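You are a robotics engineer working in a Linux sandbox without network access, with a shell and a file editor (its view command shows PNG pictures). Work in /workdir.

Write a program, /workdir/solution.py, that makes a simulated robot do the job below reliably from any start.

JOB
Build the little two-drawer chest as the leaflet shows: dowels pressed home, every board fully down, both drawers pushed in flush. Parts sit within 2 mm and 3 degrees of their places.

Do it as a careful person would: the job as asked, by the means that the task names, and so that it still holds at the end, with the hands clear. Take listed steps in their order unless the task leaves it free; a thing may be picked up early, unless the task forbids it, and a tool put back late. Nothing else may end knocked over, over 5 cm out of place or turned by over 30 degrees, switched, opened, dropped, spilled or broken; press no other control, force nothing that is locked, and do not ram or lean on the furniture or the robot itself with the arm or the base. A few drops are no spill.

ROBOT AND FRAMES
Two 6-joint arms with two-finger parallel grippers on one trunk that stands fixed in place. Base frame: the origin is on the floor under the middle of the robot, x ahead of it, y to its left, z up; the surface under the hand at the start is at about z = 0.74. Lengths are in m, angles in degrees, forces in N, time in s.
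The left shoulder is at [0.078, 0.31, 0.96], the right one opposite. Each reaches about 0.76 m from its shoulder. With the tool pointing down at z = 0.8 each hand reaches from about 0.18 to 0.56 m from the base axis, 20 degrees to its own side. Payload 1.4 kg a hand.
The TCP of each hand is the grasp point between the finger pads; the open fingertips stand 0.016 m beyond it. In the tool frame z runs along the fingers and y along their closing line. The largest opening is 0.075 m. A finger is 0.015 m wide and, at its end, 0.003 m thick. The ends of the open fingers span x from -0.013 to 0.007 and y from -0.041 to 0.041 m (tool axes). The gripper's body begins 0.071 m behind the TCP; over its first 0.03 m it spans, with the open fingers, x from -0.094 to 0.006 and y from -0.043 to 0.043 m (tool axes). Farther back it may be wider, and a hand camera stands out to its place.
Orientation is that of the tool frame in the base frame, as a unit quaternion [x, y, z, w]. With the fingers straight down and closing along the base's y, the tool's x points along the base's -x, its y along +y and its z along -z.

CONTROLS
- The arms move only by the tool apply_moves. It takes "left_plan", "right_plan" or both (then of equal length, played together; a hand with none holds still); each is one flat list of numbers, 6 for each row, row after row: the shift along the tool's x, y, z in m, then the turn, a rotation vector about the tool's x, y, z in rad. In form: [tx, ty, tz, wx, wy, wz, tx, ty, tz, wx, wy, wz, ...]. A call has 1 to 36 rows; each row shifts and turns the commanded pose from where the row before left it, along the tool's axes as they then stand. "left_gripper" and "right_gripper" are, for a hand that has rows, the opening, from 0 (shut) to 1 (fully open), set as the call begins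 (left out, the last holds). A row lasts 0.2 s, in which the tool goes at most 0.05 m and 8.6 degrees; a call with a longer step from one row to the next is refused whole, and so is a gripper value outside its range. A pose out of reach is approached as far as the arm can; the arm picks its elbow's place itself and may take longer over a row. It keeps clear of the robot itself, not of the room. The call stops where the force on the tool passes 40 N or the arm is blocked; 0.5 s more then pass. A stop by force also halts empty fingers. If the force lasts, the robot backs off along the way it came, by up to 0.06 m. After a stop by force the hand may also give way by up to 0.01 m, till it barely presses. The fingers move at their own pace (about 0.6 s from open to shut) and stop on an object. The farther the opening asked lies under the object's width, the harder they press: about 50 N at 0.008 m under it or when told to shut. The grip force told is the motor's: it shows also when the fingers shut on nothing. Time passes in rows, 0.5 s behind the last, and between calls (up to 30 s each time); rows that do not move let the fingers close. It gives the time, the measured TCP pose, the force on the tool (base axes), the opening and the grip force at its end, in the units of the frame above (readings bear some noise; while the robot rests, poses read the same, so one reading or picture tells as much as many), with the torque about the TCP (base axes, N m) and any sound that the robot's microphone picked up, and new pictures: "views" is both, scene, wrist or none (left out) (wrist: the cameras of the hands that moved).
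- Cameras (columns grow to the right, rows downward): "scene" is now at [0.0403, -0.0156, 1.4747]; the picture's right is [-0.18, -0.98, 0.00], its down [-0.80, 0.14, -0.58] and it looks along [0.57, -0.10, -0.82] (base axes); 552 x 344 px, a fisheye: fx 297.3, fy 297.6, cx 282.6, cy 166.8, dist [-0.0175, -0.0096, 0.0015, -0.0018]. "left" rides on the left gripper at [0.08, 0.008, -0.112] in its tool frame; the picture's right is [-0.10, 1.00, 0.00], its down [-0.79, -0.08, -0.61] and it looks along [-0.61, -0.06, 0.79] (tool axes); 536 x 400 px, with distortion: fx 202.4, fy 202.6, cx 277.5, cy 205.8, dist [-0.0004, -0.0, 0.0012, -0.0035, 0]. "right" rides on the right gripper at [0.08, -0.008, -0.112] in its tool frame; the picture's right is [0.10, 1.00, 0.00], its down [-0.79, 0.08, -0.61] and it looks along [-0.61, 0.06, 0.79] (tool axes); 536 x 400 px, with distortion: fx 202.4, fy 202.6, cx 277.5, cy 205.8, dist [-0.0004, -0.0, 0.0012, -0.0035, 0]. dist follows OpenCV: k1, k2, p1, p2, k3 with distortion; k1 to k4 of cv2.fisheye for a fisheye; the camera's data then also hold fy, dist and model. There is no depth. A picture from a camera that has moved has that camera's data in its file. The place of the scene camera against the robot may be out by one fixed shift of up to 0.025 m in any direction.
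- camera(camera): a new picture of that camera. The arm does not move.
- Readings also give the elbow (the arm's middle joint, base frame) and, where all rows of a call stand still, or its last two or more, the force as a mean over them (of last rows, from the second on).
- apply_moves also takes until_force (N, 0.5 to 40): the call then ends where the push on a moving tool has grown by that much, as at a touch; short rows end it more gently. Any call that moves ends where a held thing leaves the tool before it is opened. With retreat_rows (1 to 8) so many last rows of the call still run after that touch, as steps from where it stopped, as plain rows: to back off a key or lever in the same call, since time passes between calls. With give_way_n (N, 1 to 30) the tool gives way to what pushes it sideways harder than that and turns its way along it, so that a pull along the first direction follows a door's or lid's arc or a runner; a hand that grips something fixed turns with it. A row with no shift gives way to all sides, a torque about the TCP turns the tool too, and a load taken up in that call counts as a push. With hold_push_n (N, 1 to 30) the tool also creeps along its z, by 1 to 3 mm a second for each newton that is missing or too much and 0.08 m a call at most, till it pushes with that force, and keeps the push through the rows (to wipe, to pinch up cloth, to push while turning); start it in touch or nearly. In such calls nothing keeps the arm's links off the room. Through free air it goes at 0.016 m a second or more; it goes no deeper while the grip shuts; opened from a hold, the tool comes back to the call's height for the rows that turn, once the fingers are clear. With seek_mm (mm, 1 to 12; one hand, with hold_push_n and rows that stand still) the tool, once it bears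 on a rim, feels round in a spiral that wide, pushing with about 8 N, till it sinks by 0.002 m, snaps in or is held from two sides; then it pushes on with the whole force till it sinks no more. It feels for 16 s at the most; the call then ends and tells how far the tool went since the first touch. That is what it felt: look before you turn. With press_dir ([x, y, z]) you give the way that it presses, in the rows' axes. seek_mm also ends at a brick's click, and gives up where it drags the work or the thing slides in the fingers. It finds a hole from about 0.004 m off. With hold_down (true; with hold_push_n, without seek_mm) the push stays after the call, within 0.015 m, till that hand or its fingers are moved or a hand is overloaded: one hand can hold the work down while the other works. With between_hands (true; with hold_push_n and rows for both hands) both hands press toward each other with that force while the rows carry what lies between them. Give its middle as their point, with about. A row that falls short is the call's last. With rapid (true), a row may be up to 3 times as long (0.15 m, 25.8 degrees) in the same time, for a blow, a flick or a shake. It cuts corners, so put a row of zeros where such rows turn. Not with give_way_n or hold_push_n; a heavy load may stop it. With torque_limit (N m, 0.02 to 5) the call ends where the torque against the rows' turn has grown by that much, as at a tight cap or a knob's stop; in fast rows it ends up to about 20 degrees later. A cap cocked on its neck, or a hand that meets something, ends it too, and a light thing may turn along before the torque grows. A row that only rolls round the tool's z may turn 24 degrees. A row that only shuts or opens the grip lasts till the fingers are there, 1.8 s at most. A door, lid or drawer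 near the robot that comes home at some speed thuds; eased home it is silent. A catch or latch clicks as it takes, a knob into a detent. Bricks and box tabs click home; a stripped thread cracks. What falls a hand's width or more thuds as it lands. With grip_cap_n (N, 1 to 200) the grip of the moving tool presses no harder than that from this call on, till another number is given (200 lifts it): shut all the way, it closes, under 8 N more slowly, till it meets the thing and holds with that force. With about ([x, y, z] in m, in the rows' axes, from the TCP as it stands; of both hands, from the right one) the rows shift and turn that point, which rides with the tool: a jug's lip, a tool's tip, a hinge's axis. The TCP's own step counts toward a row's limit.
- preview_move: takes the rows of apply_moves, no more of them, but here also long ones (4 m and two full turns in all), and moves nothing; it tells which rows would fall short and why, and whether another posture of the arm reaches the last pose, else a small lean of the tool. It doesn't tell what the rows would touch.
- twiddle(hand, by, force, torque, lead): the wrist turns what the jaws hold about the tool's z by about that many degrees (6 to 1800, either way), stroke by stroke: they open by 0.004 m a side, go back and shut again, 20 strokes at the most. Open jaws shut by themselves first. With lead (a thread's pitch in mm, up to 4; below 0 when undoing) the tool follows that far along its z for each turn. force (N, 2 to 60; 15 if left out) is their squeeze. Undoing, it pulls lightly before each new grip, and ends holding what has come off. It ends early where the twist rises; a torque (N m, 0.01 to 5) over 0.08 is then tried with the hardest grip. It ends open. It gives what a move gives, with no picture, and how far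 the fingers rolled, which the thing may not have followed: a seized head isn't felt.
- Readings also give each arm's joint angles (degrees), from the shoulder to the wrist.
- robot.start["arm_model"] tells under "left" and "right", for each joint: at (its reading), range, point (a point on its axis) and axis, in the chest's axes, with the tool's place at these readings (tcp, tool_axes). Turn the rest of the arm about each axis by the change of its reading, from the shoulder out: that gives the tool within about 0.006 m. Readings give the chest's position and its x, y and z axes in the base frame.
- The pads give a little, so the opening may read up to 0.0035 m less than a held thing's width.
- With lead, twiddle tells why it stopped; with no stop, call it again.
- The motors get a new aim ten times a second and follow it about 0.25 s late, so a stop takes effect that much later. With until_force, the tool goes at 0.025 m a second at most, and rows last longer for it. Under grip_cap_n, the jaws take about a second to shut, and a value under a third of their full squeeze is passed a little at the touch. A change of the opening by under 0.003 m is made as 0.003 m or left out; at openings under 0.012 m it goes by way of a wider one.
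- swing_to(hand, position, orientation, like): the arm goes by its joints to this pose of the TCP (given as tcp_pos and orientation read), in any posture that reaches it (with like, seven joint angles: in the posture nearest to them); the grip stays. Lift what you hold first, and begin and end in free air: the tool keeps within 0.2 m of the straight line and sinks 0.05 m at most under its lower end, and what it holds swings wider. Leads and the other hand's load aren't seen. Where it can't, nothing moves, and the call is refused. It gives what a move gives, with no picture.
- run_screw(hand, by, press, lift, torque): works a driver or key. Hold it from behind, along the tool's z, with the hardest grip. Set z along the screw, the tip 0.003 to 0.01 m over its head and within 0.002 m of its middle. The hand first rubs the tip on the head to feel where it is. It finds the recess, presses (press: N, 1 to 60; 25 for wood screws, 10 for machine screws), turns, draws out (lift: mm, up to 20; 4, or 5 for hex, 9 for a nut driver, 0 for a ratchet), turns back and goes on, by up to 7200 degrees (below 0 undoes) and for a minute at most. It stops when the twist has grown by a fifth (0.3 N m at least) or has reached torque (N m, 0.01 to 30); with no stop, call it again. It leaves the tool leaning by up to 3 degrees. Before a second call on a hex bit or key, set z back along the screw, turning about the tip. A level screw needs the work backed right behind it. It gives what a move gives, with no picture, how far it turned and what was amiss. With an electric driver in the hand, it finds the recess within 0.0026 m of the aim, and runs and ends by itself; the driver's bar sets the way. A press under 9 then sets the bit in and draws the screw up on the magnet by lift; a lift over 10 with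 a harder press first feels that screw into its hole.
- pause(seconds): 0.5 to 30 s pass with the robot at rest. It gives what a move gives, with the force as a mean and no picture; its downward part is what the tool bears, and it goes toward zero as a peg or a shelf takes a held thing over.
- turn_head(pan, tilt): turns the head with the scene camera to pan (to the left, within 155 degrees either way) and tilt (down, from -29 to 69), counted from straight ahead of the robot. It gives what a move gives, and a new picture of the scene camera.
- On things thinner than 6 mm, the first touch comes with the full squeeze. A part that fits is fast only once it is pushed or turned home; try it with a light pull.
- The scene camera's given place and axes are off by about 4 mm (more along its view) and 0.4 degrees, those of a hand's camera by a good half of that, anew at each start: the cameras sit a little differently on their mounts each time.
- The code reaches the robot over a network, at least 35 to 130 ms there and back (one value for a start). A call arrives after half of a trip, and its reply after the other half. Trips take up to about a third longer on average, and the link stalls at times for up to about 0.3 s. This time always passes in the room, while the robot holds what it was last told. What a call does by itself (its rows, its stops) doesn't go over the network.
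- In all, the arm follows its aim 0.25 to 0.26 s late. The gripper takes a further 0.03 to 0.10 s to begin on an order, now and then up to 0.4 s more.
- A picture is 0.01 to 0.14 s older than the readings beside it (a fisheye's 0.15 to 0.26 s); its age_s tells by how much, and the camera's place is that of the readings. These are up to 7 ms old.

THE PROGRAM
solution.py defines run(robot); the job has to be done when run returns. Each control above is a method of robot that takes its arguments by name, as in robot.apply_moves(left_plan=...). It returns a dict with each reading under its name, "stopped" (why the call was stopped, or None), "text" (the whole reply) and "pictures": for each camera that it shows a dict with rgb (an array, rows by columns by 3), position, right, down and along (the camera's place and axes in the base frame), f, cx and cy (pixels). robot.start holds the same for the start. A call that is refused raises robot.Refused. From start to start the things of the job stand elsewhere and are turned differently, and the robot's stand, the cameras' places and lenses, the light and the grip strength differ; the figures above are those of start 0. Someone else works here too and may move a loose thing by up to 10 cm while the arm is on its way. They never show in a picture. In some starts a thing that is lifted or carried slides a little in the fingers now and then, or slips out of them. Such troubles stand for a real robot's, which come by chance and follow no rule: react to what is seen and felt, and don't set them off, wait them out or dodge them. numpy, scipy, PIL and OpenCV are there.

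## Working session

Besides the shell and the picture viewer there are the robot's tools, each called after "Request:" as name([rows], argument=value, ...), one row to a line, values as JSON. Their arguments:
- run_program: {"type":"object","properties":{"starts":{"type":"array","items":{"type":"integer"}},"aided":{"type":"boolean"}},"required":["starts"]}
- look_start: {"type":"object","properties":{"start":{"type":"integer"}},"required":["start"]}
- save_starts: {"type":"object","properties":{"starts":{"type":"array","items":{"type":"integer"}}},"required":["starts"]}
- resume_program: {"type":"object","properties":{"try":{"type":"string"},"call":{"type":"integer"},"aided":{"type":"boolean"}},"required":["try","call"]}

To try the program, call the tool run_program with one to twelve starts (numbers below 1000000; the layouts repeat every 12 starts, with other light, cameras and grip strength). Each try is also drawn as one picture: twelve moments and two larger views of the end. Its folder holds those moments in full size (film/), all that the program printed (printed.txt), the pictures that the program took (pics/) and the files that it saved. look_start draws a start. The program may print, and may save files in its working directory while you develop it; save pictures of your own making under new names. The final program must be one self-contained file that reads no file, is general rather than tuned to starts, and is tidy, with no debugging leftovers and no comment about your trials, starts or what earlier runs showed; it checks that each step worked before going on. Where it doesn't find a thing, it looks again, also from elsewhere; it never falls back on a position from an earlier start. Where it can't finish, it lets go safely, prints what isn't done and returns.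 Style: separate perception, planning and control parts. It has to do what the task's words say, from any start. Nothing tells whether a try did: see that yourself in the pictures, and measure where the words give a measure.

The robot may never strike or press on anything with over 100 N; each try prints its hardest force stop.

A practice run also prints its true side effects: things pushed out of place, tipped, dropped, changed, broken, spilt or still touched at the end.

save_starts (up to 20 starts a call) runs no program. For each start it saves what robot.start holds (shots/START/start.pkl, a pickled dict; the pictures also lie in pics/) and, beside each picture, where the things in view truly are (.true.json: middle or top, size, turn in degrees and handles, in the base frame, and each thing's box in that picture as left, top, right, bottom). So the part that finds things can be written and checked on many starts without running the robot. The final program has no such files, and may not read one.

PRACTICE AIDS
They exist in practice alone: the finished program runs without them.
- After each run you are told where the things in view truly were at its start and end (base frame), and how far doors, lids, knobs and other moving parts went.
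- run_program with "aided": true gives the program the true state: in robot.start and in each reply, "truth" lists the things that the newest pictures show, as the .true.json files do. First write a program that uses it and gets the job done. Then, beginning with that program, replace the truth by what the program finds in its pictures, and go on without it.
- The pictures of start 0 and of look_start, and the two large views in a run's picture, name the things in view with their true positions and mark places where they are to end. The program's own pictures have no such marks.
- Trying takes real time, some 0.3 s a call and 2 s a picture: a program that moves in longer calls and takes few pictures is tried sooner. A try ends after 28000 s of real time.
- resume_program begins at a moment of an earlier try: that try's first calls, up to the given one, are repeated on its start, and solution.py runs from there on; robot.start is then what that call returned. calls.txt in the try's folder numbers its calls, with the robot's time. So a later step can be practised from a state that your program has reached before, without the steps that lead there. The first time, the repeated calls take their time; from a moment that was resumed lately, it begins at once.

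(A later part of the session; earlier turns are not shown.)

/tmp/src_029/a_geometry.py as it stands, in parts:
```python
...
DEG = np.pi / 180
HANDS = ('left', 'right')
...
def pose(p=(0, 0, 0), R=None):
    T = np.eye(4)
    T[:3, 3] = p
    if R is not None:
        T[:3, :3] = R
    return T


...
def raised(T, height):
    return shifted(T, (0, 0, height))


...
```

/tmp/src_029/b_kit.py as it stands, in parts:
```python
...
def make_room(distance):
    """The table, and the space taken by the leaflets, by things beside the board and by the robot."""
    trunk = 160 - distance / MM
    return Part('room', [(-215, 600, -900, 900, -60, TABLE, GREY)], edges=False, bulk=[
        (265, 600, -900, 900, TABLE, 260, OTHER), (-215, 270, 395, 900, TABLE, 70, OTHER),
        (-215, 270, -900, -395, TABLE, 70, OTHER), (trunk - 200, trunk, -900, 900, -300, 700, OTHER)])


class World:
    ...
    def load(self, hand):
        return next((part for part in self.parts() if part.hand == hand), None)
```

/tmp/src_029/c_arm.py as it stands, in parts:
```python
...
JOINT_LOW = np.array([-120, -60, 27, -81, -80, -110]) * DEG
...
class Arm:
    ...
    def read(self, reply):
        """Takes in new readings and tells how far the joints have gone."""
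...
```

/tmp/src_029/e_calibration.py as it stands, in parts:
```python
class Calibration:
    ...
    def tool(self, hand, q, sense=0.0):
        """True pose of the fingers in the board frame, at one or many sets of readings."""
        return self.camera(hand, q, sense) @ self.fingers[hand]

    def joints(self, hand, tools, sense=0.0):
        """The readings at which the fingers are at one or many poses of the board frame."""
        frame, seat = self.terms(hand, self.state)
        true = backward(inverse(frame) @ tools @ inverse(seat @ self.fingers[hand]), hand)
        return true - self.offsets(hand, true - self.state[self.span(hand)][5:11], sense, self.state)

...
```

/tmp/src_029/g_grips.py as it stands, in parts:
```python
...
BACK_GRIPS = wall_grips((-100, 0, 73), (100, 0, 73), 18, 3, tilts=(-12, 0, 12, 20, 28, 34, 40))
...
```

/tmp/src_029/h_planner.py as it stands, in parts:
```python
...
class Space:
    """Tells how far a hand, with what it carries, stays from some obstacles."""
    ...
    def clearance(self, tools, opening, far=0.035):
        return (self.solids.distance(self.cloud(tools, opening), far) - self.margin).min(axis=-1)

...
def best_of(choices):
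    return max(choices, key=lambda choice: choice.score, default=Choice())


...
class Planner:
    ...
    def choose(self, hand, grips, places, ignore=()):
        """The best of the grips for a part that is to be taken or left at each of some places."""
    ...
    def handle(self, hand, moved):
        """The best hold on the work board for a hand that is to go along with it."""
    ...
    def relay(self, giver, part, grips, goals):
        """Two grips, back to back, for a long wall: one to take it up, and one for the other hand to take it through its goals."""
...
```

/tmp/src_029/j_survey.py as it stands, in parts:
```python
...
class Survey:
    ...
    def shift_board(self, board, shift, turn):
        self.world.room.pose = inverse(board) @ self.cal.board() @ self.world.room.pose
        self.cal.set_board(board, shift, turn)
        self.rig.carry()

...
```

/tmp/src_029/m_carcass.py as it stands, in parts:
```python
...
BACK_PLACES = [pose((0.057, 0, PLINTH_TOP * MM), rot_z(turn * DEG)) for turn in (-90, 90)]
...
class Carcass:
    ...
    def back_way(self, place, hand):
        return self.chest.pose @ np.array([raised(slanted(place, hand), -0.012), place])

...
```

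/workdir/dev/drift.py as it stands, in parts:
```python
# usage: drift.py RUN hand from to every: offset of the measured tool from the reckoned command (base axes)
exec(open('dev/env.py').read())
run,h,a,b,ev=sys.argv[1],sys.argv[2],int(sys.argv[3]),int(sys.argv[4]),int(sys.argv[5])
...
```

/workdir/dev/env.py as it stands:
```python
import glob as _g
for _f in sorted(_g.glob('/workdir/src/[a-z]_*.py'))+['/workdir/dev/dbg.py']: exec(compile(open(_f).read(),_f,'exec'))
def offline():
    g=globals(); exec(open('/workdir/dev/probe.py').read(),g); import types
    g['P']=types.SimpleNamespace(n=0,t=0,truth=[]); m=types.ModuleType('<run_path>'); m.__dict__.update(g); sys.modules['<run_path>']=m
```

```bash
cd /workdir; cat > /tmp/t.py <<'E'
exec(open('dev/env.py').read()); offline()
def put(job,bx,by):
    job.survey.shift_board(pose([bx,by,0.749]),0.004,0.01); job.world.room=make_room(0.5); job.world.room.pose=pose([0.5-bx,0,0])
JOINT_LOW[2]=38*DEG
for s in (85,86):
  job=load(f'029_start{s}/stand_uprights'); pl=job.rig.plan; car=job.carcass; back=job.world.back; job.world.drawers=[]
  for by in (-0.05,0,0.05,0.1,0.15,0.2):
    out=[]
    for bx in (0.39,0.375,0.36,0.345,0.33):
        put(job,bx,by)
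        direct = best_of([pl.choose(hand, BACK_GRIPS, [back.pose, *car.back_way(place, hand)], [back]) for place in BACK_PLACES for hand in HANDS])
        first, last = pl.relay('left', back, BACK_GRIPS, car.back_way(BACK_PLACES[0], 'right'))
        f=lambda c:f'{c.score:5.1f}@{c.tool[0,3]*1e3:4.0f}t{np.degrees(np.arcsin(abs(c.tool[0,2]))):2.0f}' if c else '    -        '
        out.append(f(direct)+'/'+f(last))
    print(f'{by:5.2f}',*out,sep=' |')
job=load(f'029_start93/slide_drawers_in'); pl=job.rig.plan
for by in (-0.05,0,0.05,0.1,0.15,0.2):
    out=[]
    for bx in (0.375,0.36,0.345,0.33):
        put(job,bx,by); c=pl.handle('right',pose([0.12,0,0]))
        out.append(f'{c.score:5.1f}'+(f' x{c.tool[0,3]*1e3:4.0f} t{np.degrees(np.arcsin(abs(c.tool[0,2]))):2.0f} q{np.round(job.rig.cal.joints("right",c.tool)/DEG)[1:4]} room{Space([job.world.room]).clearance(raised(c.tool,0.03),0.04)*1e3:4.0f}' if c.tool is not None else ''))
    print(by,*out,sep=' |')
E
python3 /tmp/t.py
```

```text
-0.05 |    -        / -2.6@  48t40 |    -        / -3.2@  73t40 |    -        / -2.9@  83t28 |    -        / -3.8@  98t40 |    -        / -3.8@  98t40
 0.00 |    -        / -4.1@  98t40 |    -        / -3.2@  73t40 |    -        / -2.9@  83t28 |    -        / -3.8@  98t40 | -2.6@  27t40/ -3.8@  98t40
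 0.05 |    -        /    -         |    -        / -3.8@  98t40 | -3.7@ -34t34/ -3.2@  73t40 | -2.5@  27t40/ -3.8@  98t40 | -2.2@  29t34/ -3.8@  98t40
 0.10 |    -        /    -         |    -        /    -         | -2.5@  27t40/ -3.8@  98t40 | -2.2@  29t34/ -3.8@  98t40 | -2.1@  30t28/ -3.8@  98t40
 0.15 |    -        /    -         | -3.8@  27t40/    -         | -2.5@  27t40/    -         | -2.2@  29t34/ -5.6@  98t40 | -1.9@  30t28/ -3.8@  98t40
 0.20 |    -        /    -         | -4.7@  65t40/    -         | -3.2@  40t40/    -         | -2.5@  29t34/    -         | -2.0@  30t28/    -        
-0.05 |    -        /    -         |    -        / -4.5@  60t40 |    -        / -3.3@  73t40 |    -        / -3.8@  98t40 |    -        / -3.8@  98t40
 0.00 |    -        /    -         | -3.8@ -35t40/    -         | -3.0@ -34t34/ -3.2@  73t40 | -2.6@  27t40/ -3.8@  98t40 | -2.7@  29t34/ -3.8@  98t40
 0.05 | -3.3@ -35t40/    -         | -2.3@ -34t34/    -         | -1.7@ -33t28/ -4.8@  98t40 | -2.2@  29t34/ -3.8@  98t40 | -1.9@  30t28/ -3.8@  98t40
 0.10 | -2.2@ -35t40/    -         | -1.9@ -34t34/    -         | -1.6@ -33t28/    -         | -1.2@ -30t20/ -5.5@  98t40 | -1.2@  20t20/ -3.8@  98t40
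 0.15 | -2.5@  27t40/    -         | -2.0@ -34t34/    -         | -1.6@ -33t28/    -         | -1.2@  20t20/    -         | -1.1@  22t12/    -        
 0.20 | -2.8@  27t40/    -         | -2.2@  29t34/    -         | -1.5@  20t20/    -         | -1.2@  22t12/    -         | -0.8@  22t12/    -        
-0.05 | -0.6 x -58 t20 q[ 14. 145.   0.] room  11 | -0.9 x -92 t 0 q[ 19. 137.  22.] room   4 | -6.2 x -79 t 0 q[ 19. 138.  22.] room   2 |-16.6 x  -8 t30 q[ 11. 154. -15.] room   2
0 | -0.6 x -58 t20 q[ 17. 141.   3.] room  11 | -0.9 x -92 t 0 q[ 22. 133.  24.] room   4 | -6.2 x -79 t 0 q[ 22. 133.  24.] room   2 |-16.5 x  -8 t30 q[ 14. 149. -11.] room   2
0.05 | -0.6 x -58 t20 q[ 21. 134.   8.] room  11 | -0.9 x -92 t 0 q[ 26. 126.  27.] room   4 | -6.2 x -79 t 0 q[ 26. 126.  27.] room   2 |-16.5 x  -8 t30 q[ 18. 141.  -5.] room   2
0.1 | -0.6 x -58 t20 q[ 26. 125.  13.] room  11 | -0.9 x -92 t 0 q[ 31. 118.  30.] room   4 | -6.2 x -79 t 0 q[ 30. 118.  30.] room   2 |-16.5 x  -8 t30 q[ 24. 132.   1.] room   2
0.15 | -0.6 x -58 t20 q[ 32. 114.  18.] room  11 | -0.9 x -92 t 0 q[ 36. 107.  35.] room   4 | -6.2 x -79 t 0 q[ 36. 108.  35.] room   2 |-16.5 x  -8 t30 q[ 30. 121.   8.] room   2
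0.2 | -0.6 x -58 t20 q[ 38. 102.  25.] room  11 | -0.9 x -92 t 0 q[43. 95. 40.] room   4 | -6.2 x -79 t 0 q[42. 96. 40.] room   2 |-16.5 x  -8 t30 q[ 36. 109.  15.] room   2
```

View /workdir/start0/pics/000_scene.png

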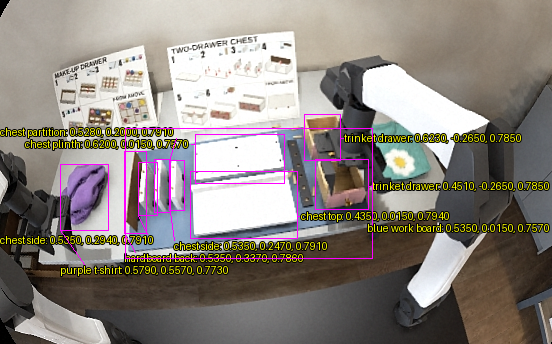

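```bash
cd /workdir; wc -l src/*.py; cat src/a_geometry.py src/b_kit.py
```

```text
   114 src/a_geometry.py
   171 src/b_kit.py
   148 src/c_arm.py
   391 src/d_vision.py
    97 src/e_calibration.py
   235 src/f_search.py
   168 src/g_grips.py
   377 src/h_planner.py
   229 src/i_control.py
   167 src/j_survey.py
   182 src/k_board.py
   281 src/l_dowels.py
   184 src/m_carcass.py
   143 src/n_drawers.py
   110 src/z_job.py
    20 src/zz_run.py
  3017 total
"""Builds the two-drawer chest of the leaflet with a two-armed robot.

The work is described in the frame of the blue work board (x away from the robot, y to the
left, z up from the board's face).  The parts of the program are: geometry and kit, arm model,
perception, planning, control, and the steps of the job.
"""
import contextlib
import copy
import functools
import itertools

import cv2
import numpy as np
from scipy.spatial.transform import Rotation

MM = 0.001
DEG = np.pi / 180
HANDS = ('left', 'right')
UP = np.array([0, 0, 1.0])


class Trouble(Exception):
    """A step could not be done the way it was tried."""


# ======================================================================================
# Geometry
# ======================================================================================

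def rot_x(a):
    c, s = np.cos(a), np.sin(a)
    return np.array([[1, 0, 0], [0, c, -s], [0, s, c]])


def rot_y(a):
    c, s = np.cos(a), np.sin(a)
    return np.array([[c, 0, s], [0, 1, 0], [-s, 0, c]])


def rot_z(a):
    c, s = np.cos(a), np.sin(a)
    return np.array([[c, -s, 0], [s, c, 0], [0, 0, 1]])


def rot_about(vector):
    return cv2.Rodrigues(np.asarray(vector, float))[0]


def rotvec(R):
    return Rotation.from_matrix(R).as_rotvec()


def pose(p=(0, 0, 0), R=None):
    T = np.eye(4)
    T[:3, 3] = p
    if R is not None:
        T[:3, :3] = R
    return T


def inverse(T):
    return np.linalg.inv(T)


def apply(T, points):
    """One or many points, moved by one or many poses."""
    points = np.asarray(points)
    shift = T[..., :3, 3] if T.ndim == 2 or points.ndim == 1 else T[..., None, :3, 3]
    return points @ np.swapaxes(T[..., :3, :3], -1, -2) + shift


def step_pose(step):
    """Pose of a small step: a shift and a rotation vector."""
    return pose(step[:3], rot_about(step[3:]))


def step_between(A, B):
    """The step, in the axes of A, that leads from pose A to pose B."""
    return np.r_[A[:3, :3].T @ (B[:3, 3] - A[:3, 3]), rotvec(A[:3, :3].T @ B[:3, :3])]


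def shifted(T, shift):
    T = T.copy()
    T[..., :3, 3] += shift
    return T


def raised(T, height):
    return shifted(T, (0, 0, height))


def blend(A, B, share):
    return A @ step_pose(share * step_between(A, B))


def unit(v):
    v = np.asarray(v, float)
    return v / np.linalg.norm(v, axis=-1, keepdims=True)


def heading(T):
    return np.arctan2(T[1, 0], T[0, 0])


def surface(lo, hi, spacing):
    """Points on the faces of a box."""
    counts = np.maximum(np.ceil((hi - lo) / spacing).astype(int), 1)
    cells = np.stack(np.meshgrid(*(np.arange(n + 1) for n in counts)), axis=-1).reshape(-1, 3)
    return lo + (hi - lo) * cells[np.any((cells == 0) | (cells == counts), axis=1)] / counts


def spread(x, y, z, rx, ry, rz):
    """Covariance of a pose from standard deviations in millimetres and degrees."""
    return np.diag(np.square([x * MM, y * MM, z * MM, rx * DEG, ry * DEG, rz * DEG]))


# ======================================================================================
# The kit: shapes of the parts, in millimetres, each in its own frame
# ======================================================================================

OTHER, WHITE, BLUE, WOOD, PINK, BLACK, BROWN, GREY = range(8)
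RESTING = spread(1.5, 1.5, 0.1, 0.05, 0.05, 0.8)


class Part:
    """A rigid thing, and where it is.

    Its outline comes from boxes and from round pieces (pins, holes); the bulk lists further
    boxes that only take up room.  The play is the covariance of the ways in which it can shift.
    A held part has a hand, and a grip: its pose in that tool's frame; if it is only to be set
    down elsewhere, that place is its errand.  A part that has been put on the chest has that
    for its base, until it is found to be home.
    """

    def __init__(self, name, boxes=(), rounds=(), bulk=(), at=None, edges=True):
        self.name = name
        self.boxes, self.bulk = ([(np.array(b[0:6:2]) * MM, np.array(b[1:6:2]) * MM, b[6]) for b in group]
                                 for group in (boxes, bulk))
        self.rounds = [(points * MM, colour) for points, colour in rounds]
        self.edges = edges
        self.pose = self.taken_from = np.eye(4) if at is None else at
        self.cov, self.play = spread(0.4, 0.4, 0.2, 0.1, 0.1, 0.2), RESTING
        self.hand = self.grip = self.errand = self.base = None
        self.home = self.lost = False

    def doubt(self, play, frame=None):
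        """Sets how uncertain the pose is, along and about the axes of a frame (or of the board, at the part)."""
        local = inverse(self.pose) @ (pose(self.pose[:3, 3]) if frame is None else frame)
        turn = np.kron(np.eye(2), local[:3, :3])
        turn[:3, 3:] = np.cross(local[:3, 3], local[:3, :3].T).T
        self.cov = self.play = turn @ play @ turn.T

    def stir(self, size):
        """Allows for the part having shifted by so many times its play."""
        self.cov = self.cov + size ** 2 * self.play

    def rest(self, level):
        """Takes the part to stand upright on a level."""
        self.pose = pose([*self.pose[:2, 3], level], rot_z(heading(self.pose)))
        self.doubt(RESTING)

    def at(self, place):
        """A copy at another pose."""
        twin = copy.copy(self)
        twin.pose = place
        return twin

    def shell(self, spacing=0.015):
        """Points all over the part, in its own frame."""
        return np.vstack([surface(lo, hi, spacing) for lo, hi, _ in self.boxes + self.bulk])


def turned(profile, x=0.0, y=0.0):
    """Points on an upright round piece; the profile lists (height, radius)."""
    a = np.arange(16) * np.pi / 8
    return np.vstack([np.c_[x + r * np.cos(a), y + r * np.sin(a), np.full(16, z)] for z, r in profile])


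PEGS = (-42, 30)
PLINTH_TOP = 17
HOLES = [(x, y) for y in (-127.5, 0, 127.5) for x in PEGS]
HOLDER_Y = -178
HOLDER_HOLES = [(x, HOLDER_Y) for x in (-100, -60, -20, 20, 60, 100)]
UPRIGHTS = {'partition': (54.2, 185, 0), 'right side': (67.5, 232, -127.5), 'left side': (67.5, 279, 127.5)}
BACK_Y = 322
RACKS = [(y, 40, 8) for _, y, _ in UPRIGHTS.values()] + [(BACK_Y, 75, 2)]
TABLE = -9
RAILS = (-150, -50)


def make_board():
    """The work board with all that is fixed to it: a dowel holder, rails and clips."""
    rails = [(*RAILS, y - 6, y + 6, 0, 25, BLACK) for y in (-70, 70)]
    clips = [(a * x - 8, a * x + 8, y + b * (half + 3) - 3, y + b * (half + 3) + 3, 0, 16, BLACK)
             for y, x, half in RACKS for a in (-1, 1) for b in (-1, 1)]
    boxes = [(-180, 180, -350.3, 350.3, -8, -0.7, BLUE), (-120, 120, -193.3, -163, 0.5, 11.3, BLACK)]
    return Part('work board', boxes, bulk=rails + clips)


class Chest(Part):
    """The plinth with all that has come home on it; its frame is under the plinth's middle."""

    def __init__(self):
        holes = [(turned([(PLINTH_TOP, 4.2)], x, y), BLACK) for x, y in HOLES]
        super().__init__('chest', [(-67.4, 67.4, -134.8, 134.8, 2.5, 16.8, WHITE)], holes, at=pose((0.085, 0, 0)))

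    def join(self, part, place):
        """Makes a part a piece of the chest, at a place in its frame."""
        boxes, bulk = ([(*np.sort(apply(place, [lo, hi]), axis=0), colour) for lo, hi, colour in group]
                       for group in (part.boxes, part.bulk))
        bare = [(points, colour) for points, colour in self.rounds
                if not any(np.all((lo < points.mean(axis=0)) & (points.mean(axis=0) < hi)) for lo, hi, _ in boxes + bulk)]
        self.rounds = bare + [(apply(place, points), colour) for points, colour in part.rounds]
        self.boxes, self.bulk, part.home = self.boxes + boxes, self.bulk + bulk, True

    def pegs(self):
        """The dowels, pins and knobs alone."""
        twin = self.at(self.pose)
        twin.boxes = []
        return twin


def make_upright(name):
    rear, y, _ = UPRIGHTS[name]
    pins = [(turned([(75, 4), (82.5, 4), (84.7, 2.5)], x), WOOD) for x in PEGS]
    return Part(name, [(-67.5, rear, -7.4, 7.4, 0.5, 74.7, WHITE)], pins,
                [(x - 4, x + 4, -4, 4, 75, 85, WOOD) for x in PEGS], pose((0, y * MM, 0)))


def make_back():
    return Part('back', [(-124.5, 124.5, -1.4, 1.4, -0.3, 73.2, BROWN)], at=pose((0, BACK_Y * MM, 0)))


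def make_top():
    return Part('top', [(-67.4, 67.4, -134.8, 134.8, 0.3, 14.8, WHITE), (55.6, 67.4, -134.8, 134.8, 14.8, 40, WHITE)],
                at=pose((-0.1, 0, 0.025)))


def make_drawer(at):
    """A drawer; its frame is at the middle of the front's lower edge, with x toward the back."""
    boxes = [(0, 7.8, -55.1, 55.1, 0.5, 72.8, PINK), (7.8, 116.5, -55.1, -50.2, 0, 62.8, WOOD), (7.8, 116.5, 50.2, 55.1, 0, 62.8, WOOD),
             (113.7, 118.7, -52.5, 52.5, 0, 62.8, WOOD), (7.8, 113.7, -50.2, 50.2, 0, 4.2, WOOD)]
    knob = turned([(-20, 5), (-16, 8.5), (-12, 4.5)])[:, ::-1] + [0, 0, 39]
    return Part('drawer', boxes, [(knob, WOOD)], [(-20, 0, -8.5, 8.5, 30.5, 47.5, WOOD)], at)


def make_dowel(at):
    """A dowel; its frame is in its middle, with z along it."""
    shape = turned([(-15, 2.6), (-13.3, 4), (13.3, 4), (15, 2.6)])
    return Part('dowel', rounds=[(shape, WOOD)], bulk=[(-3.8, 3.8, -3.8, 3.8, -15, 15, WOOD)], at=at)


def make_room(distance):
    """The table, and the space taken by the leaflets, by things beside the board and by the robot."""
    trunk = 160 - distance / MM
    return Part('room', [(-215, 600, -900, 900, -60, TABLE, GREY)], edges=False, bulk=[
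        (265, 600, -900, 900, TABLE, 260, OTHER), (-215, 270, 395, 900, TABLE, 70, OTHER),
        (-215, 270, -900, -395, TABLE, 70, OTHER), (trunk - 200, trunk, -900, 900, -300, 700, OTHER)])


class World:
    """What is known of the things on the table."""

    def __init__(self):
        self.room, self.board, self.chest = None, make_board(), Chest()
        self.uprights = [make_upright(name) for name in UPRIGHTS]
        self.back, self.top = make_back(), make_top()
        self.drawers, self.dowels = [], []

    def parts(self):
        """The work board, and all that can move on it."""
        parts = [self.board, self.chest, *self.uprights, self.back, self.top, *self.drawers, *self.dowels]
        return [part for part in parts if not part.home]

    def besides(self, part):
        return [rest for rest in self.parts() if rest is not part]

    def loose_dowels(self):
        return [dowel for dowel in self.dowels if not dowel.hand]

    def lost(self):
        return [part for part in self.parts() if part.lost and not part.hand]

    def load(self, hand):
        return next((part for part in self.parts() if part.hand == hand), None)
```

```bash
cd /workdir; cat src/c_arm.py src/i_control.py
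```

```text
# ======================================================================================
# The arms: kinematics in the robot's base frame, and the shape of a hand
# ======================================================================================

SHOULDER = {'left': np.array([0.06, 0.3, 0.96]), 'right': np.array([0.06, -0.3, 0.96])}
SHOULDER_OUT, UPPER_ARM, FOREARM, FOREARM_BEND, WRIST = 0.0191, 0.264, 0.2531, 0.2398, 0.0748
TOOL = np.array([0.0441, 0, 0.1654])
JOINT_LOW = np.array([-120, -60, 27, -81, -80, -110]) * DEG
JOINT_HIGH = np.array([120, 105, 165, 81, 80, 110]) * DEG
STIFFNESS = np.array([350, 350, 350, 20, 20, 20.0])
STICKING = np.array([0.06, 0.28, 0.1, 0.45, 0.4, 0.38]) * DEG
FULL_OPENING = 0.075
TIP = 0.016


def chain(q, hand):
    """The joints' places and axes, and the tool's pose."""
    R1 = rot_z(q[0])
    R2, R3, R4 = R1 @ rot_y(q[1]), R1 @ rot_y(q[1] + q[2] - FOREARM_BEND), R1 @ rot_y(q[1] + q[2] + q[3])
    R6 = R4 @ rot_x(q[4]) @ rot_z(q[5])
    shoulder = SHOULDER[hand] + SHOULDER_OUT * R1[:, 0]
    elbow = shoulder + UPPER_ARM * R2[:, 2]
    wrist = elbow + FOREARM * R3[:, 2]
    hub = wrist + WRIST * R4[:, 2]
    places = np.array([SHOULDER[hand], shoulder, elbow, wrist, hub, hub])
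    axes = np.array([R1[:, 2], R1[:, 1], R1[:, 1], R1[:, 1], R4[:, 0], R6[:, 2]])
    return places, axes, pose(hub + R6 @ TOOL, R6)


def forward(q, hand):
    return chain(q, hand)[2]


def jacobian(q, hand, point=(0, 0, 0)):
    """Shift and turn (base axes) of a point of the tool for a turn of each joint."""
    places, axes, tool = chain(q, hand)
    return np.vstack([np.cross(axes, apply(tool, point) - places).T, axes.T])


def backward(T, hand):
    """Joint angles for one or many tool poses; NaN beyond the arm's length."""
    R = T[..., :3, :3]
    hub = T[..., :3, 3] - R @ TOOL - SHOULDER[hand]
    q0 = np.arctan2(hub[..., 1], hub[..., 0])
    c, s = np.cos(q0)[..., None], np.sin(q0)[..., None]
    ahead, aside = c * R[..., 0, :] + s * R[..., 1, :], c * R[..., 1, :] - s * R[..., 0, :]
    pitch = np.arctan2(ahead[..., 2], R[..., 2, 2]) % (2 * np.pi)
    out = np.hypot(hub[..., 0], hub[..., 1]) - SHOULDER_OUT - WRIST * np.sin(pitch)
    up = hub[..., 2] - WRIST * np.cos(pitch)
    cosine = (out ** 2 + up ** 2 - UPPER_ARM ** 2 - FOREARM ** 2) / (2 * UPPER_ARM * FOREARM)
    bend = np.where(np.abs(cosine) < 1, np.arccos(np.clip(cosine, -1, 1)), np.nan)
    q1 = np.arctan2(out, up) - np.arctan2(FOREARM * np.sin(bend), UPPER_ARM + FOREARM * np.cos(bend))
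    q2 = bend + FOREARM_BEND
    return np.stack([q0, q1, q2, pitch - q1 - q2, -np.arcsin(np.clip(aside[..., 2], -1, 1)),
                     np.arctan2(aside[..., 0], aside[..., 1])], axis=-1)


def read_joints(reply, hand):
    """Joint angles that agree best with the rounded readings of joints, elbow and tool."""
    angles = reply[hand + '_joint angles']
    side = -1 if hand == 'left' else 1
    q = np.array([side * angles[0], angles[1], angles[3], angles[4], side * (angles[5] - 90), side * angles[6]]) * DEG
    places, axes, tool = chain(q, hand)
    elbow = np.cross(axes, places[2] - places).T * [1, 1, 0, 0, 0, 0]
    turn = Rotation.from_quat(reply[hand + '_orientation']).as_matrix() @ tool[:3, :3].T
    J = np.vstack([np.eye(6), jacobian(q, hand), elbow[:2]])
    gap = np.r_[np.zeros(6), reply[hand + '_tcp_pos'] - tool[:3, 3], rotvec(turn), (reply[hand + '_elbow'] - places[2])[:2]]
    weight = 1 / np.r_[[0.04 * DEG] * 6, [0.06 * MM] * 3, [0.05 * DEG] * 3, [0.12 * MM] * 2]
    return q + np.linalg.lstsq(J * weight[:, None], gap * weight, rcond=None)[0]


def joint_room(q):
    """How far the nearest joint is from its limit; negative if beyond it or out of reach."""
    return np.nan_to_num(np.minimum(q - JOINT_LOW, JOINT_HIGH - q), nan=-1.0).min(axis=-1)


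def skeleton(q, hand):
    """Points along an arm's two long links, and then along its wrist and hand."""
    places, _, tool = chain(q, hand)
    joints = np.vstack([places[1:5], apply(tool, [[-0.044, 0, -0.04]])])
    return np.vstack([np.linspace(joints[:-1], joints[1:], 6, axis=1).reshape(-1, 3), apply(tool, [[0.07, 0, -0.125]])])


def elbow_room(one, another):
    """How much more room than they need the long links of two skeletons leave for the other arm."""
    gaps = np.linalg.norm(one[:, None] - another, axis=2)
    return min(gaps[:12].min(), gaps[:, :12].min()) - 0.125


def tool_axes(azimuth, tilt, roll=0.0):
    """Fingers down, tilted forward toward the azimuth with the camera underneath, then rolled."""
    return rot_z(azimuth) @ rot_y(-tilt) @ np.diag([-1.0, 1, -1]) @ rot_z(roll)


# Along a finger, in millimetres: z in the tool frame, x of its back edge, its thickness.
FINGER = np.array([(16, -6, 3), (12, -10, 3.7), (8, -13.5, 4.5), (0, -20.5, 6.2), (-10, -30, 9.5), (-20, -41, 12.5),
                   (-32, -58, 16), (-42, -80, 19), (-54, -94, 23), (-68, -94, 25)])
FINGER_FRONT = 6
HAND_BOXES = [(-94, 7, -44, 44, -101, -68, BLACK), (-76, -12, -32, 32, -200, -101, BLACK),
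              (-12, 70, -10, 10, -134, -122, BLACK), (66, 100, -22, 22, -138, -114, BLACK), (72, 92, -22, 22, -114, -104, BLACK)]


def hand_boxes(width):
    """Boxes round a hand that is open this wide."""
    half = width / MM / 2
    boxes = list(HAND_BOXES)
    for (z1, front, thin), (z0, back, thick) in zip(FINGER[:-1], FINGER[1:]):
        outer, edge = half + (thin + thick) / 2, (front + back) / 2
        boxes += [(edge, FINGER_FRONT, low, high, z0, z1, BLACK) for low, high in ((half, outer), (-outer, -half))]
    return boxes


def make_hand(hand, width, at):
    part = Part(hand + ' hand', hand_boxes(width), at=at, edges=False)
    part.hand = hand
    return part


def make_fingertips(width, at):
    """The ends of both fingers, as their camera sees them."""
    half = width / MM / 2 + 0.4
    corners = np.array([(x, half + y, z) for z, back, thick in ((16, -5.5, 2.75), (2, -18.5, 5.5))
                        for x in (back, 5.2) for y in (0, thick)])
    return Part('fingertips', rounds=[(corners * [1, side, 1], BLACK) for side in (1, -1)], at=at)


class Arm:
    """One arm: its readings, its command, the side of its gears' play, and the sag of its joints."""

    def __init__(self, hand, reply):
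        self.hand = hand
        self.q = self.command = read_joints(reply, hand)
        self.command_known = True
        self.sense, self.sag = np.zeros(6), np.zeros(6)
        self.read(reply)

    def read(self, reply):
        """Takes in new readings and tells how far the joints have gone."""
        before, self.q = self.q, read_joints(reply, self.hand)
        moved = self.q - before
        self.sense = np.clip(self.sense + moved / (0.12 * DEG) * (np.abs(moved) > 0.07 * DEG), -1, 1)
        lead = self.command - self.q
        self.sag = np.clip(self.sag, lead - 1.3 * STICKING, lead + 1.3 * STICKING)
        self.width, self.force = reply[self.hand + '_width'], reply[self.hand + '_wrist_force']
        self.gripping = self.width > 0.001 and reply[self.hand + '_grasp_force'] > 5
        return np.linalg.norm(moved)


# ======================================================================================
# Control: moving the soft arms, gripping, pressing and looking
# ======================================================================================

def rows_along(hand, joints):
    tools = [forward(q, hand) for q in joints]
    return np.array([step_between(a, b) for a, b in zip(tools, tools[1:])])


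def paced(paths, steps):
    """Joint angles, row by row, along the hands' paths: with given row lengths, starting and ending gently."""
    moves = np.array([rows_along(hand, path) for hand, path in paths.items()])
    sizes = np.maximum(np.linalg.norm(moves[..., :3], axis=2), np.linalg.norm(moves[..., 3:], axis=2) / 3.2).max(axis=0)
    run = np.r_[0, np.cumsum(sizes / steps + 1e-9)]
    for count in itertools.count(1):
        speeds = np.minimum(1, np.minimum(np.arange(1, count + 1) / 2, np.arange(count, 0, -1) / 3))
        if speeds.sum() >= run[-1]:
            break
    marks = np.r_[0, np.cumsum(speeds), speeds.sum()] * run[-1] / speeds.sum()
    return {hand: np.array([np.interp(marks, run, column) for column in path.T]).T for hand, path in paths.items()}


def parked(hand):
    """Joint angles that keep a hand out of the way and out of the scene camera's view."""
    side = 1 if hand == 'left' else -1
    return backward(pose([0.28, side * 0.53, 0.97], tool_axes(side * 20 * DEG, 15 * DEG)), hand)


class Rig:
    """Works the robot, and keeps the world and the calibration in step with it."""

    def __init__(self, robot, world):
        self.robot, self.world = robot, world
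        self.arms = {hand: Arm(hand, robot.start) for hand in HANDS}
        lenses = {hand: Picture(robot.start['pictures'][hand], hand) for hand in HANDS}
        self.cal = Calibration({hand: inverse(forward(arm.q, hand)) @ lenses[hand].given for hand, arm in self.arms.items()})
        self.plan = Planner(world, self.cal, self.arms, lenses)
        self.tool = self.plan.tool
        self.onlooker = None

    def call(self, name, **arguments):
        try:
            reply = getattr(self.robot, name)(**arguments)
        except self.robot.Refused as refusal:
            raise Trouble(f'{name} was refused: {refusal}')
        for hand, arm in self.arms.items():
            if hand + '_tcp_pos' in reply:
                moved = arm.read(reply)
                if moved > 0.15 * DEG:
                    self.cal.travelled(hand, moved)
        self.carry()
        return reply

    def carry(self):
        for part in self.world.parts():
            if part.hand:
                part.pose = self.tool(part.hand) @ part.grip

    def send(self, joints, opening=None, **options):
        """One call of rows through the joint angles of one or both hands; raises Trouble if they do not all run."""
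        for hand, path in joints.items():
            options[hand + '_plan'] = rows_along(hand, path).ravel().tolist()
            if opening is not None:
                options[hand + '_gripper'] = float(np.clip(opening / FULL_OPENING, 0, 1))
            self.arms[hand].command = path[-1]
        try:
            reply = self.call('apply_moves', **options)
            fault = reply['stopped'] or next((key for key in reply if 'hand out of reach' in key), None)
            if fault:
                raise Trouble(fault)
        except Trouble:
            for hand in joints:
                self.forget_command(hand)
            raise
        return reply

    def hold_still(self, *hands, rows=1, **options):
        return self.send({hand: [self.arms[hand].command] * (rows + 1) for hand in hands}, **options)

    def forget_command(self, hand):
        arm = self.arms[hand]
        arm.command, arm.command_known, arm.sag = arm.q, False, np.zeros(6)

    def follow(self, paths, steps, opening=None):
        joints = paced({hand: np.vstack([self.arms[hand].command, path]) for hand, path in paths.items()}, steps)
        for first in range(0, min(map(len, joints.values())) - 1, 36):
            self.send({hand: path[first:first + 37] for hand, path in joints.items()}, opening)

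    def regain_command(self, hand):
        """Puts the command where the arm is, after a call that has left it unknown."""
        arm = self.arms[hand]
        if not arm.command_known:
            tool, arm.command = forward(arm.q, hand), arm.q
            with contextlib.suppress(Trouble):
                self.call('swing_to', hand=hand, position=tool[:3, 3].tolist(),
                          orientation=Rotation.from_matrix(tool[:3, :3]).as_quat().tolist())
            arm.command_known = True

    def move(self, hand, goal, opening=None, wary=False):
        """Takes a hand to some joint angles along a free way, and tells if it got there; if wary, it stops short of a tight spot."""
        arm, load = self.arms[hand], self.world.load(hand)
        if not np.all(np.isfinite(goal)):
            raise Trouble(f'the {hand} hand does not reach')
        self.onlooker = None if hand == self.onlooker else self.onlooker
        self.regain_command(hand)
        opening = None if load else opening
        path, clear = self.plan.route(hand, goal, max(arm.width, opening or 0))
        stop = np.flatnonzero(clear[:np.flatnonzero(clear < 0.011).max(initial=0)] > 0.015).max(initial=0)
        short = wary and stop > 6
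        if short:
            path, clear = path[:stop + 1], clear[:stop + 1]
        steps = np.clip(1.2 * np.minimum(clear[1:], clear[:-1]), 0.008, 0.03 if load else 0.04)
        fade = np.clip(np.linspace(4, -4, len(path)), 0, 1)[:, None]
        last = np.clip((path[-1] - path[max(-4, -len(path))]) / STICKING, -1, 1)
        path = path + fade * (arm.command - arm.q) + fade[::-1] * 0.8 * STICKING * last
        arm.sag = np.zeros(6)
        self.follow({hand: path[1:]}, steps, opening)
        return not short

    def travel(self, hand, tool, opening=None):
        """Takes a hand to a pose, with a look before any tight spot."""
        if not self.move(hand, self.cal.joints(hand, tool), opening, wary=True):
            self.look(hand)
            self.move(hand, self.cal.joints(hand, tool), opening)

    def go(self, hand, tool, opening=None):
        """Takes a hand to a pose, with the other one out of its way."""
        if self.plan.near(hand, tool):
            self.park(other(hand))
        self.travel(hand, tool, opening)

    def park(self, *hands):
        for hand in hands:
            if np.abs(self.arms[hand].q - parked(hand)).max() > 5 * DEG:
                self.move(hand, parked(hand))

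    def course(self, hand, goal, force=(0, 0, 0), point=TIP_MIDDLE):
        """Commands that move a hand straight to a pose, leading each joint by its friction and by a force to be added."""
        self.regain_command(hand)
        arm = self.arms[hand]
        start, shares = self.tool(hand) @ pose(point), np.linspace(0, 1, 9)
        tools = np.array([blend(start, goal @ pose(point), share) for share in shares]) @ pose(-point)
        path = self.cal.joints(hand, tools, arm.sense)
        way = path[-1] - path[0]
        path += self.cal.joints(hand, goal, np.where(np.abs(way) > 0.15 * DEG, np.sign(way), arm.sense)) - path[-1]
        if not np.all(np.isfinite(path)):
            raise Trouble(f'the {hand} hand does not reach')
        moving = np.abs(way) > np.array([0.03, 0.03, 0.04, 0.06, 0.08, 0.25]) * DEG
        lead = arm.command - arm.q
        taut = (lead - arm.sag) * np.sign(way) > 0.5 * STICKING
        lead = np.where(moving & ~taut, arm.sag + STICKING * np.sign(way), lead)
        extra = jacobian(path[-1], hand, point)[:3].T @ self.cal.board()[:3, :3] @ force / STIFFNESS
        path = path[1:] + lead + shares[1:, None] * extra
        path[-1] = np.where(moving, path[-1], arm.command + extra)
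        return path

    def glide(self, hand, goal, step=0.008, **options):
        self.follow({hand: self.course(hand, goal, **options)}, step)

    def is_at(self, hand, goal, point, within, way, turn):
        """Whether a point of a hand is where the goal puts it; along a given way it may be further off."""
        error = apply(self.tool(hand), point) - apply(goal, point)
        askew = np.linalg.norm(step_between(self.tool(hand), goal)[3:])
        return np.linalg.norm(error - 0.6 * (error @ way) * way) < within and askew < turn

    def settle(self, hand, goal, point=TIP_MIDDLE, within=0.0008, tries=4, way=UP, turn=DEG):
        """Corrects a hand until it is at its goal, or has had so many tries."""
        for _ in range(tries):
            if self.is_at(hand, goal, point, within, way, turn):
                break
            self.glide(hand, goal, point=point)

    def relax(self, *hands):
        """Takes back the commands to where the arms are, so that they no longer push."""
        for hand in hands:
            self.regain_command(hand)
        self.follow({hand: [self.arms[hand].q] for hand in hands}, 0.015)
        for hand in hands:
            self.arms[hand].sag = np.zeros(6)

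    def rise(self, hand, height, step=0.01):
        """Lifts a hand straight up, or as nearly so as the arm can."""
        self.glide(hand, self.cal.tool(hand, self.plan.lifted(hand, self.arms[hand].q, height)), step)

    def press(self, hand, force, rows=8, **options):
        """Presses straight down, and tells if something snapped home."""
        try:
            reply = self.call('apply_moves', hold_push_n=force, press_dir=(-self.tool(hand)[2, :3]).tolist(),
                              **{hand + '_plan': [0.0] * 6 * rows}, **options)
        finally:
            self.forget_command(hand)
            self.world.chest.stir(1)
        return 'snap' in str(reply.get('heard'))

    def set_fingers(self, hand, opening, **options):
        self.hold_still(hand, opening=opening, **options)
        return self.arms[hand].width

    def release(self, hand, opening):
        load = self.world.load(hand)
        if load:
            load.hand = load.errand = None
        self.set_fingers(hand, opening)
        self.world.chest.stir(0.5)

    def look(self, *hands):
        """Takes pictures, also with an onlooker's camera, and refines all by them; tells the pictures and the parts seen."""
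        hands += (self.onlooker,) * (self.onlooker not in (None, *hands))
        reply = self.hold_still(*hands, views='wrist')
        pictures = [Picture(reply['pictures'][hand], hand) for hand in hands]
        for picture in pictures:
            arm = self.arms[picture.hand]
            picture.pose, picture.cov, _ = self.cal.expect(arm.hand, arm.q, arm.sense)
        blockers = [self.world.room] + [self.plan.hand(hand) for hand in HANDS]
        tools = {hand: self.tool(hand) for hand in HANDS}
        parts = self.world.parts()
        seen = observe(pictures, parts, blockers)
        for picture in pictures:
            picture.blockers, picture.solids = blockers, Solids(parts + blockers[1:])
            tools[picture.hand] = picture.pose @ self.cal.fingers[picture.hand]
            if picture.sound:
                self.cal.learn(picture.hand, self.arms[picture.hand].q, self.arms[picture.hand].sense, picture)
        for part in seen:
            if part.hand:
                part.grip = inverse(tools[part.hand]) @ part.pose
        self.carry()
        return pictures, seen
```

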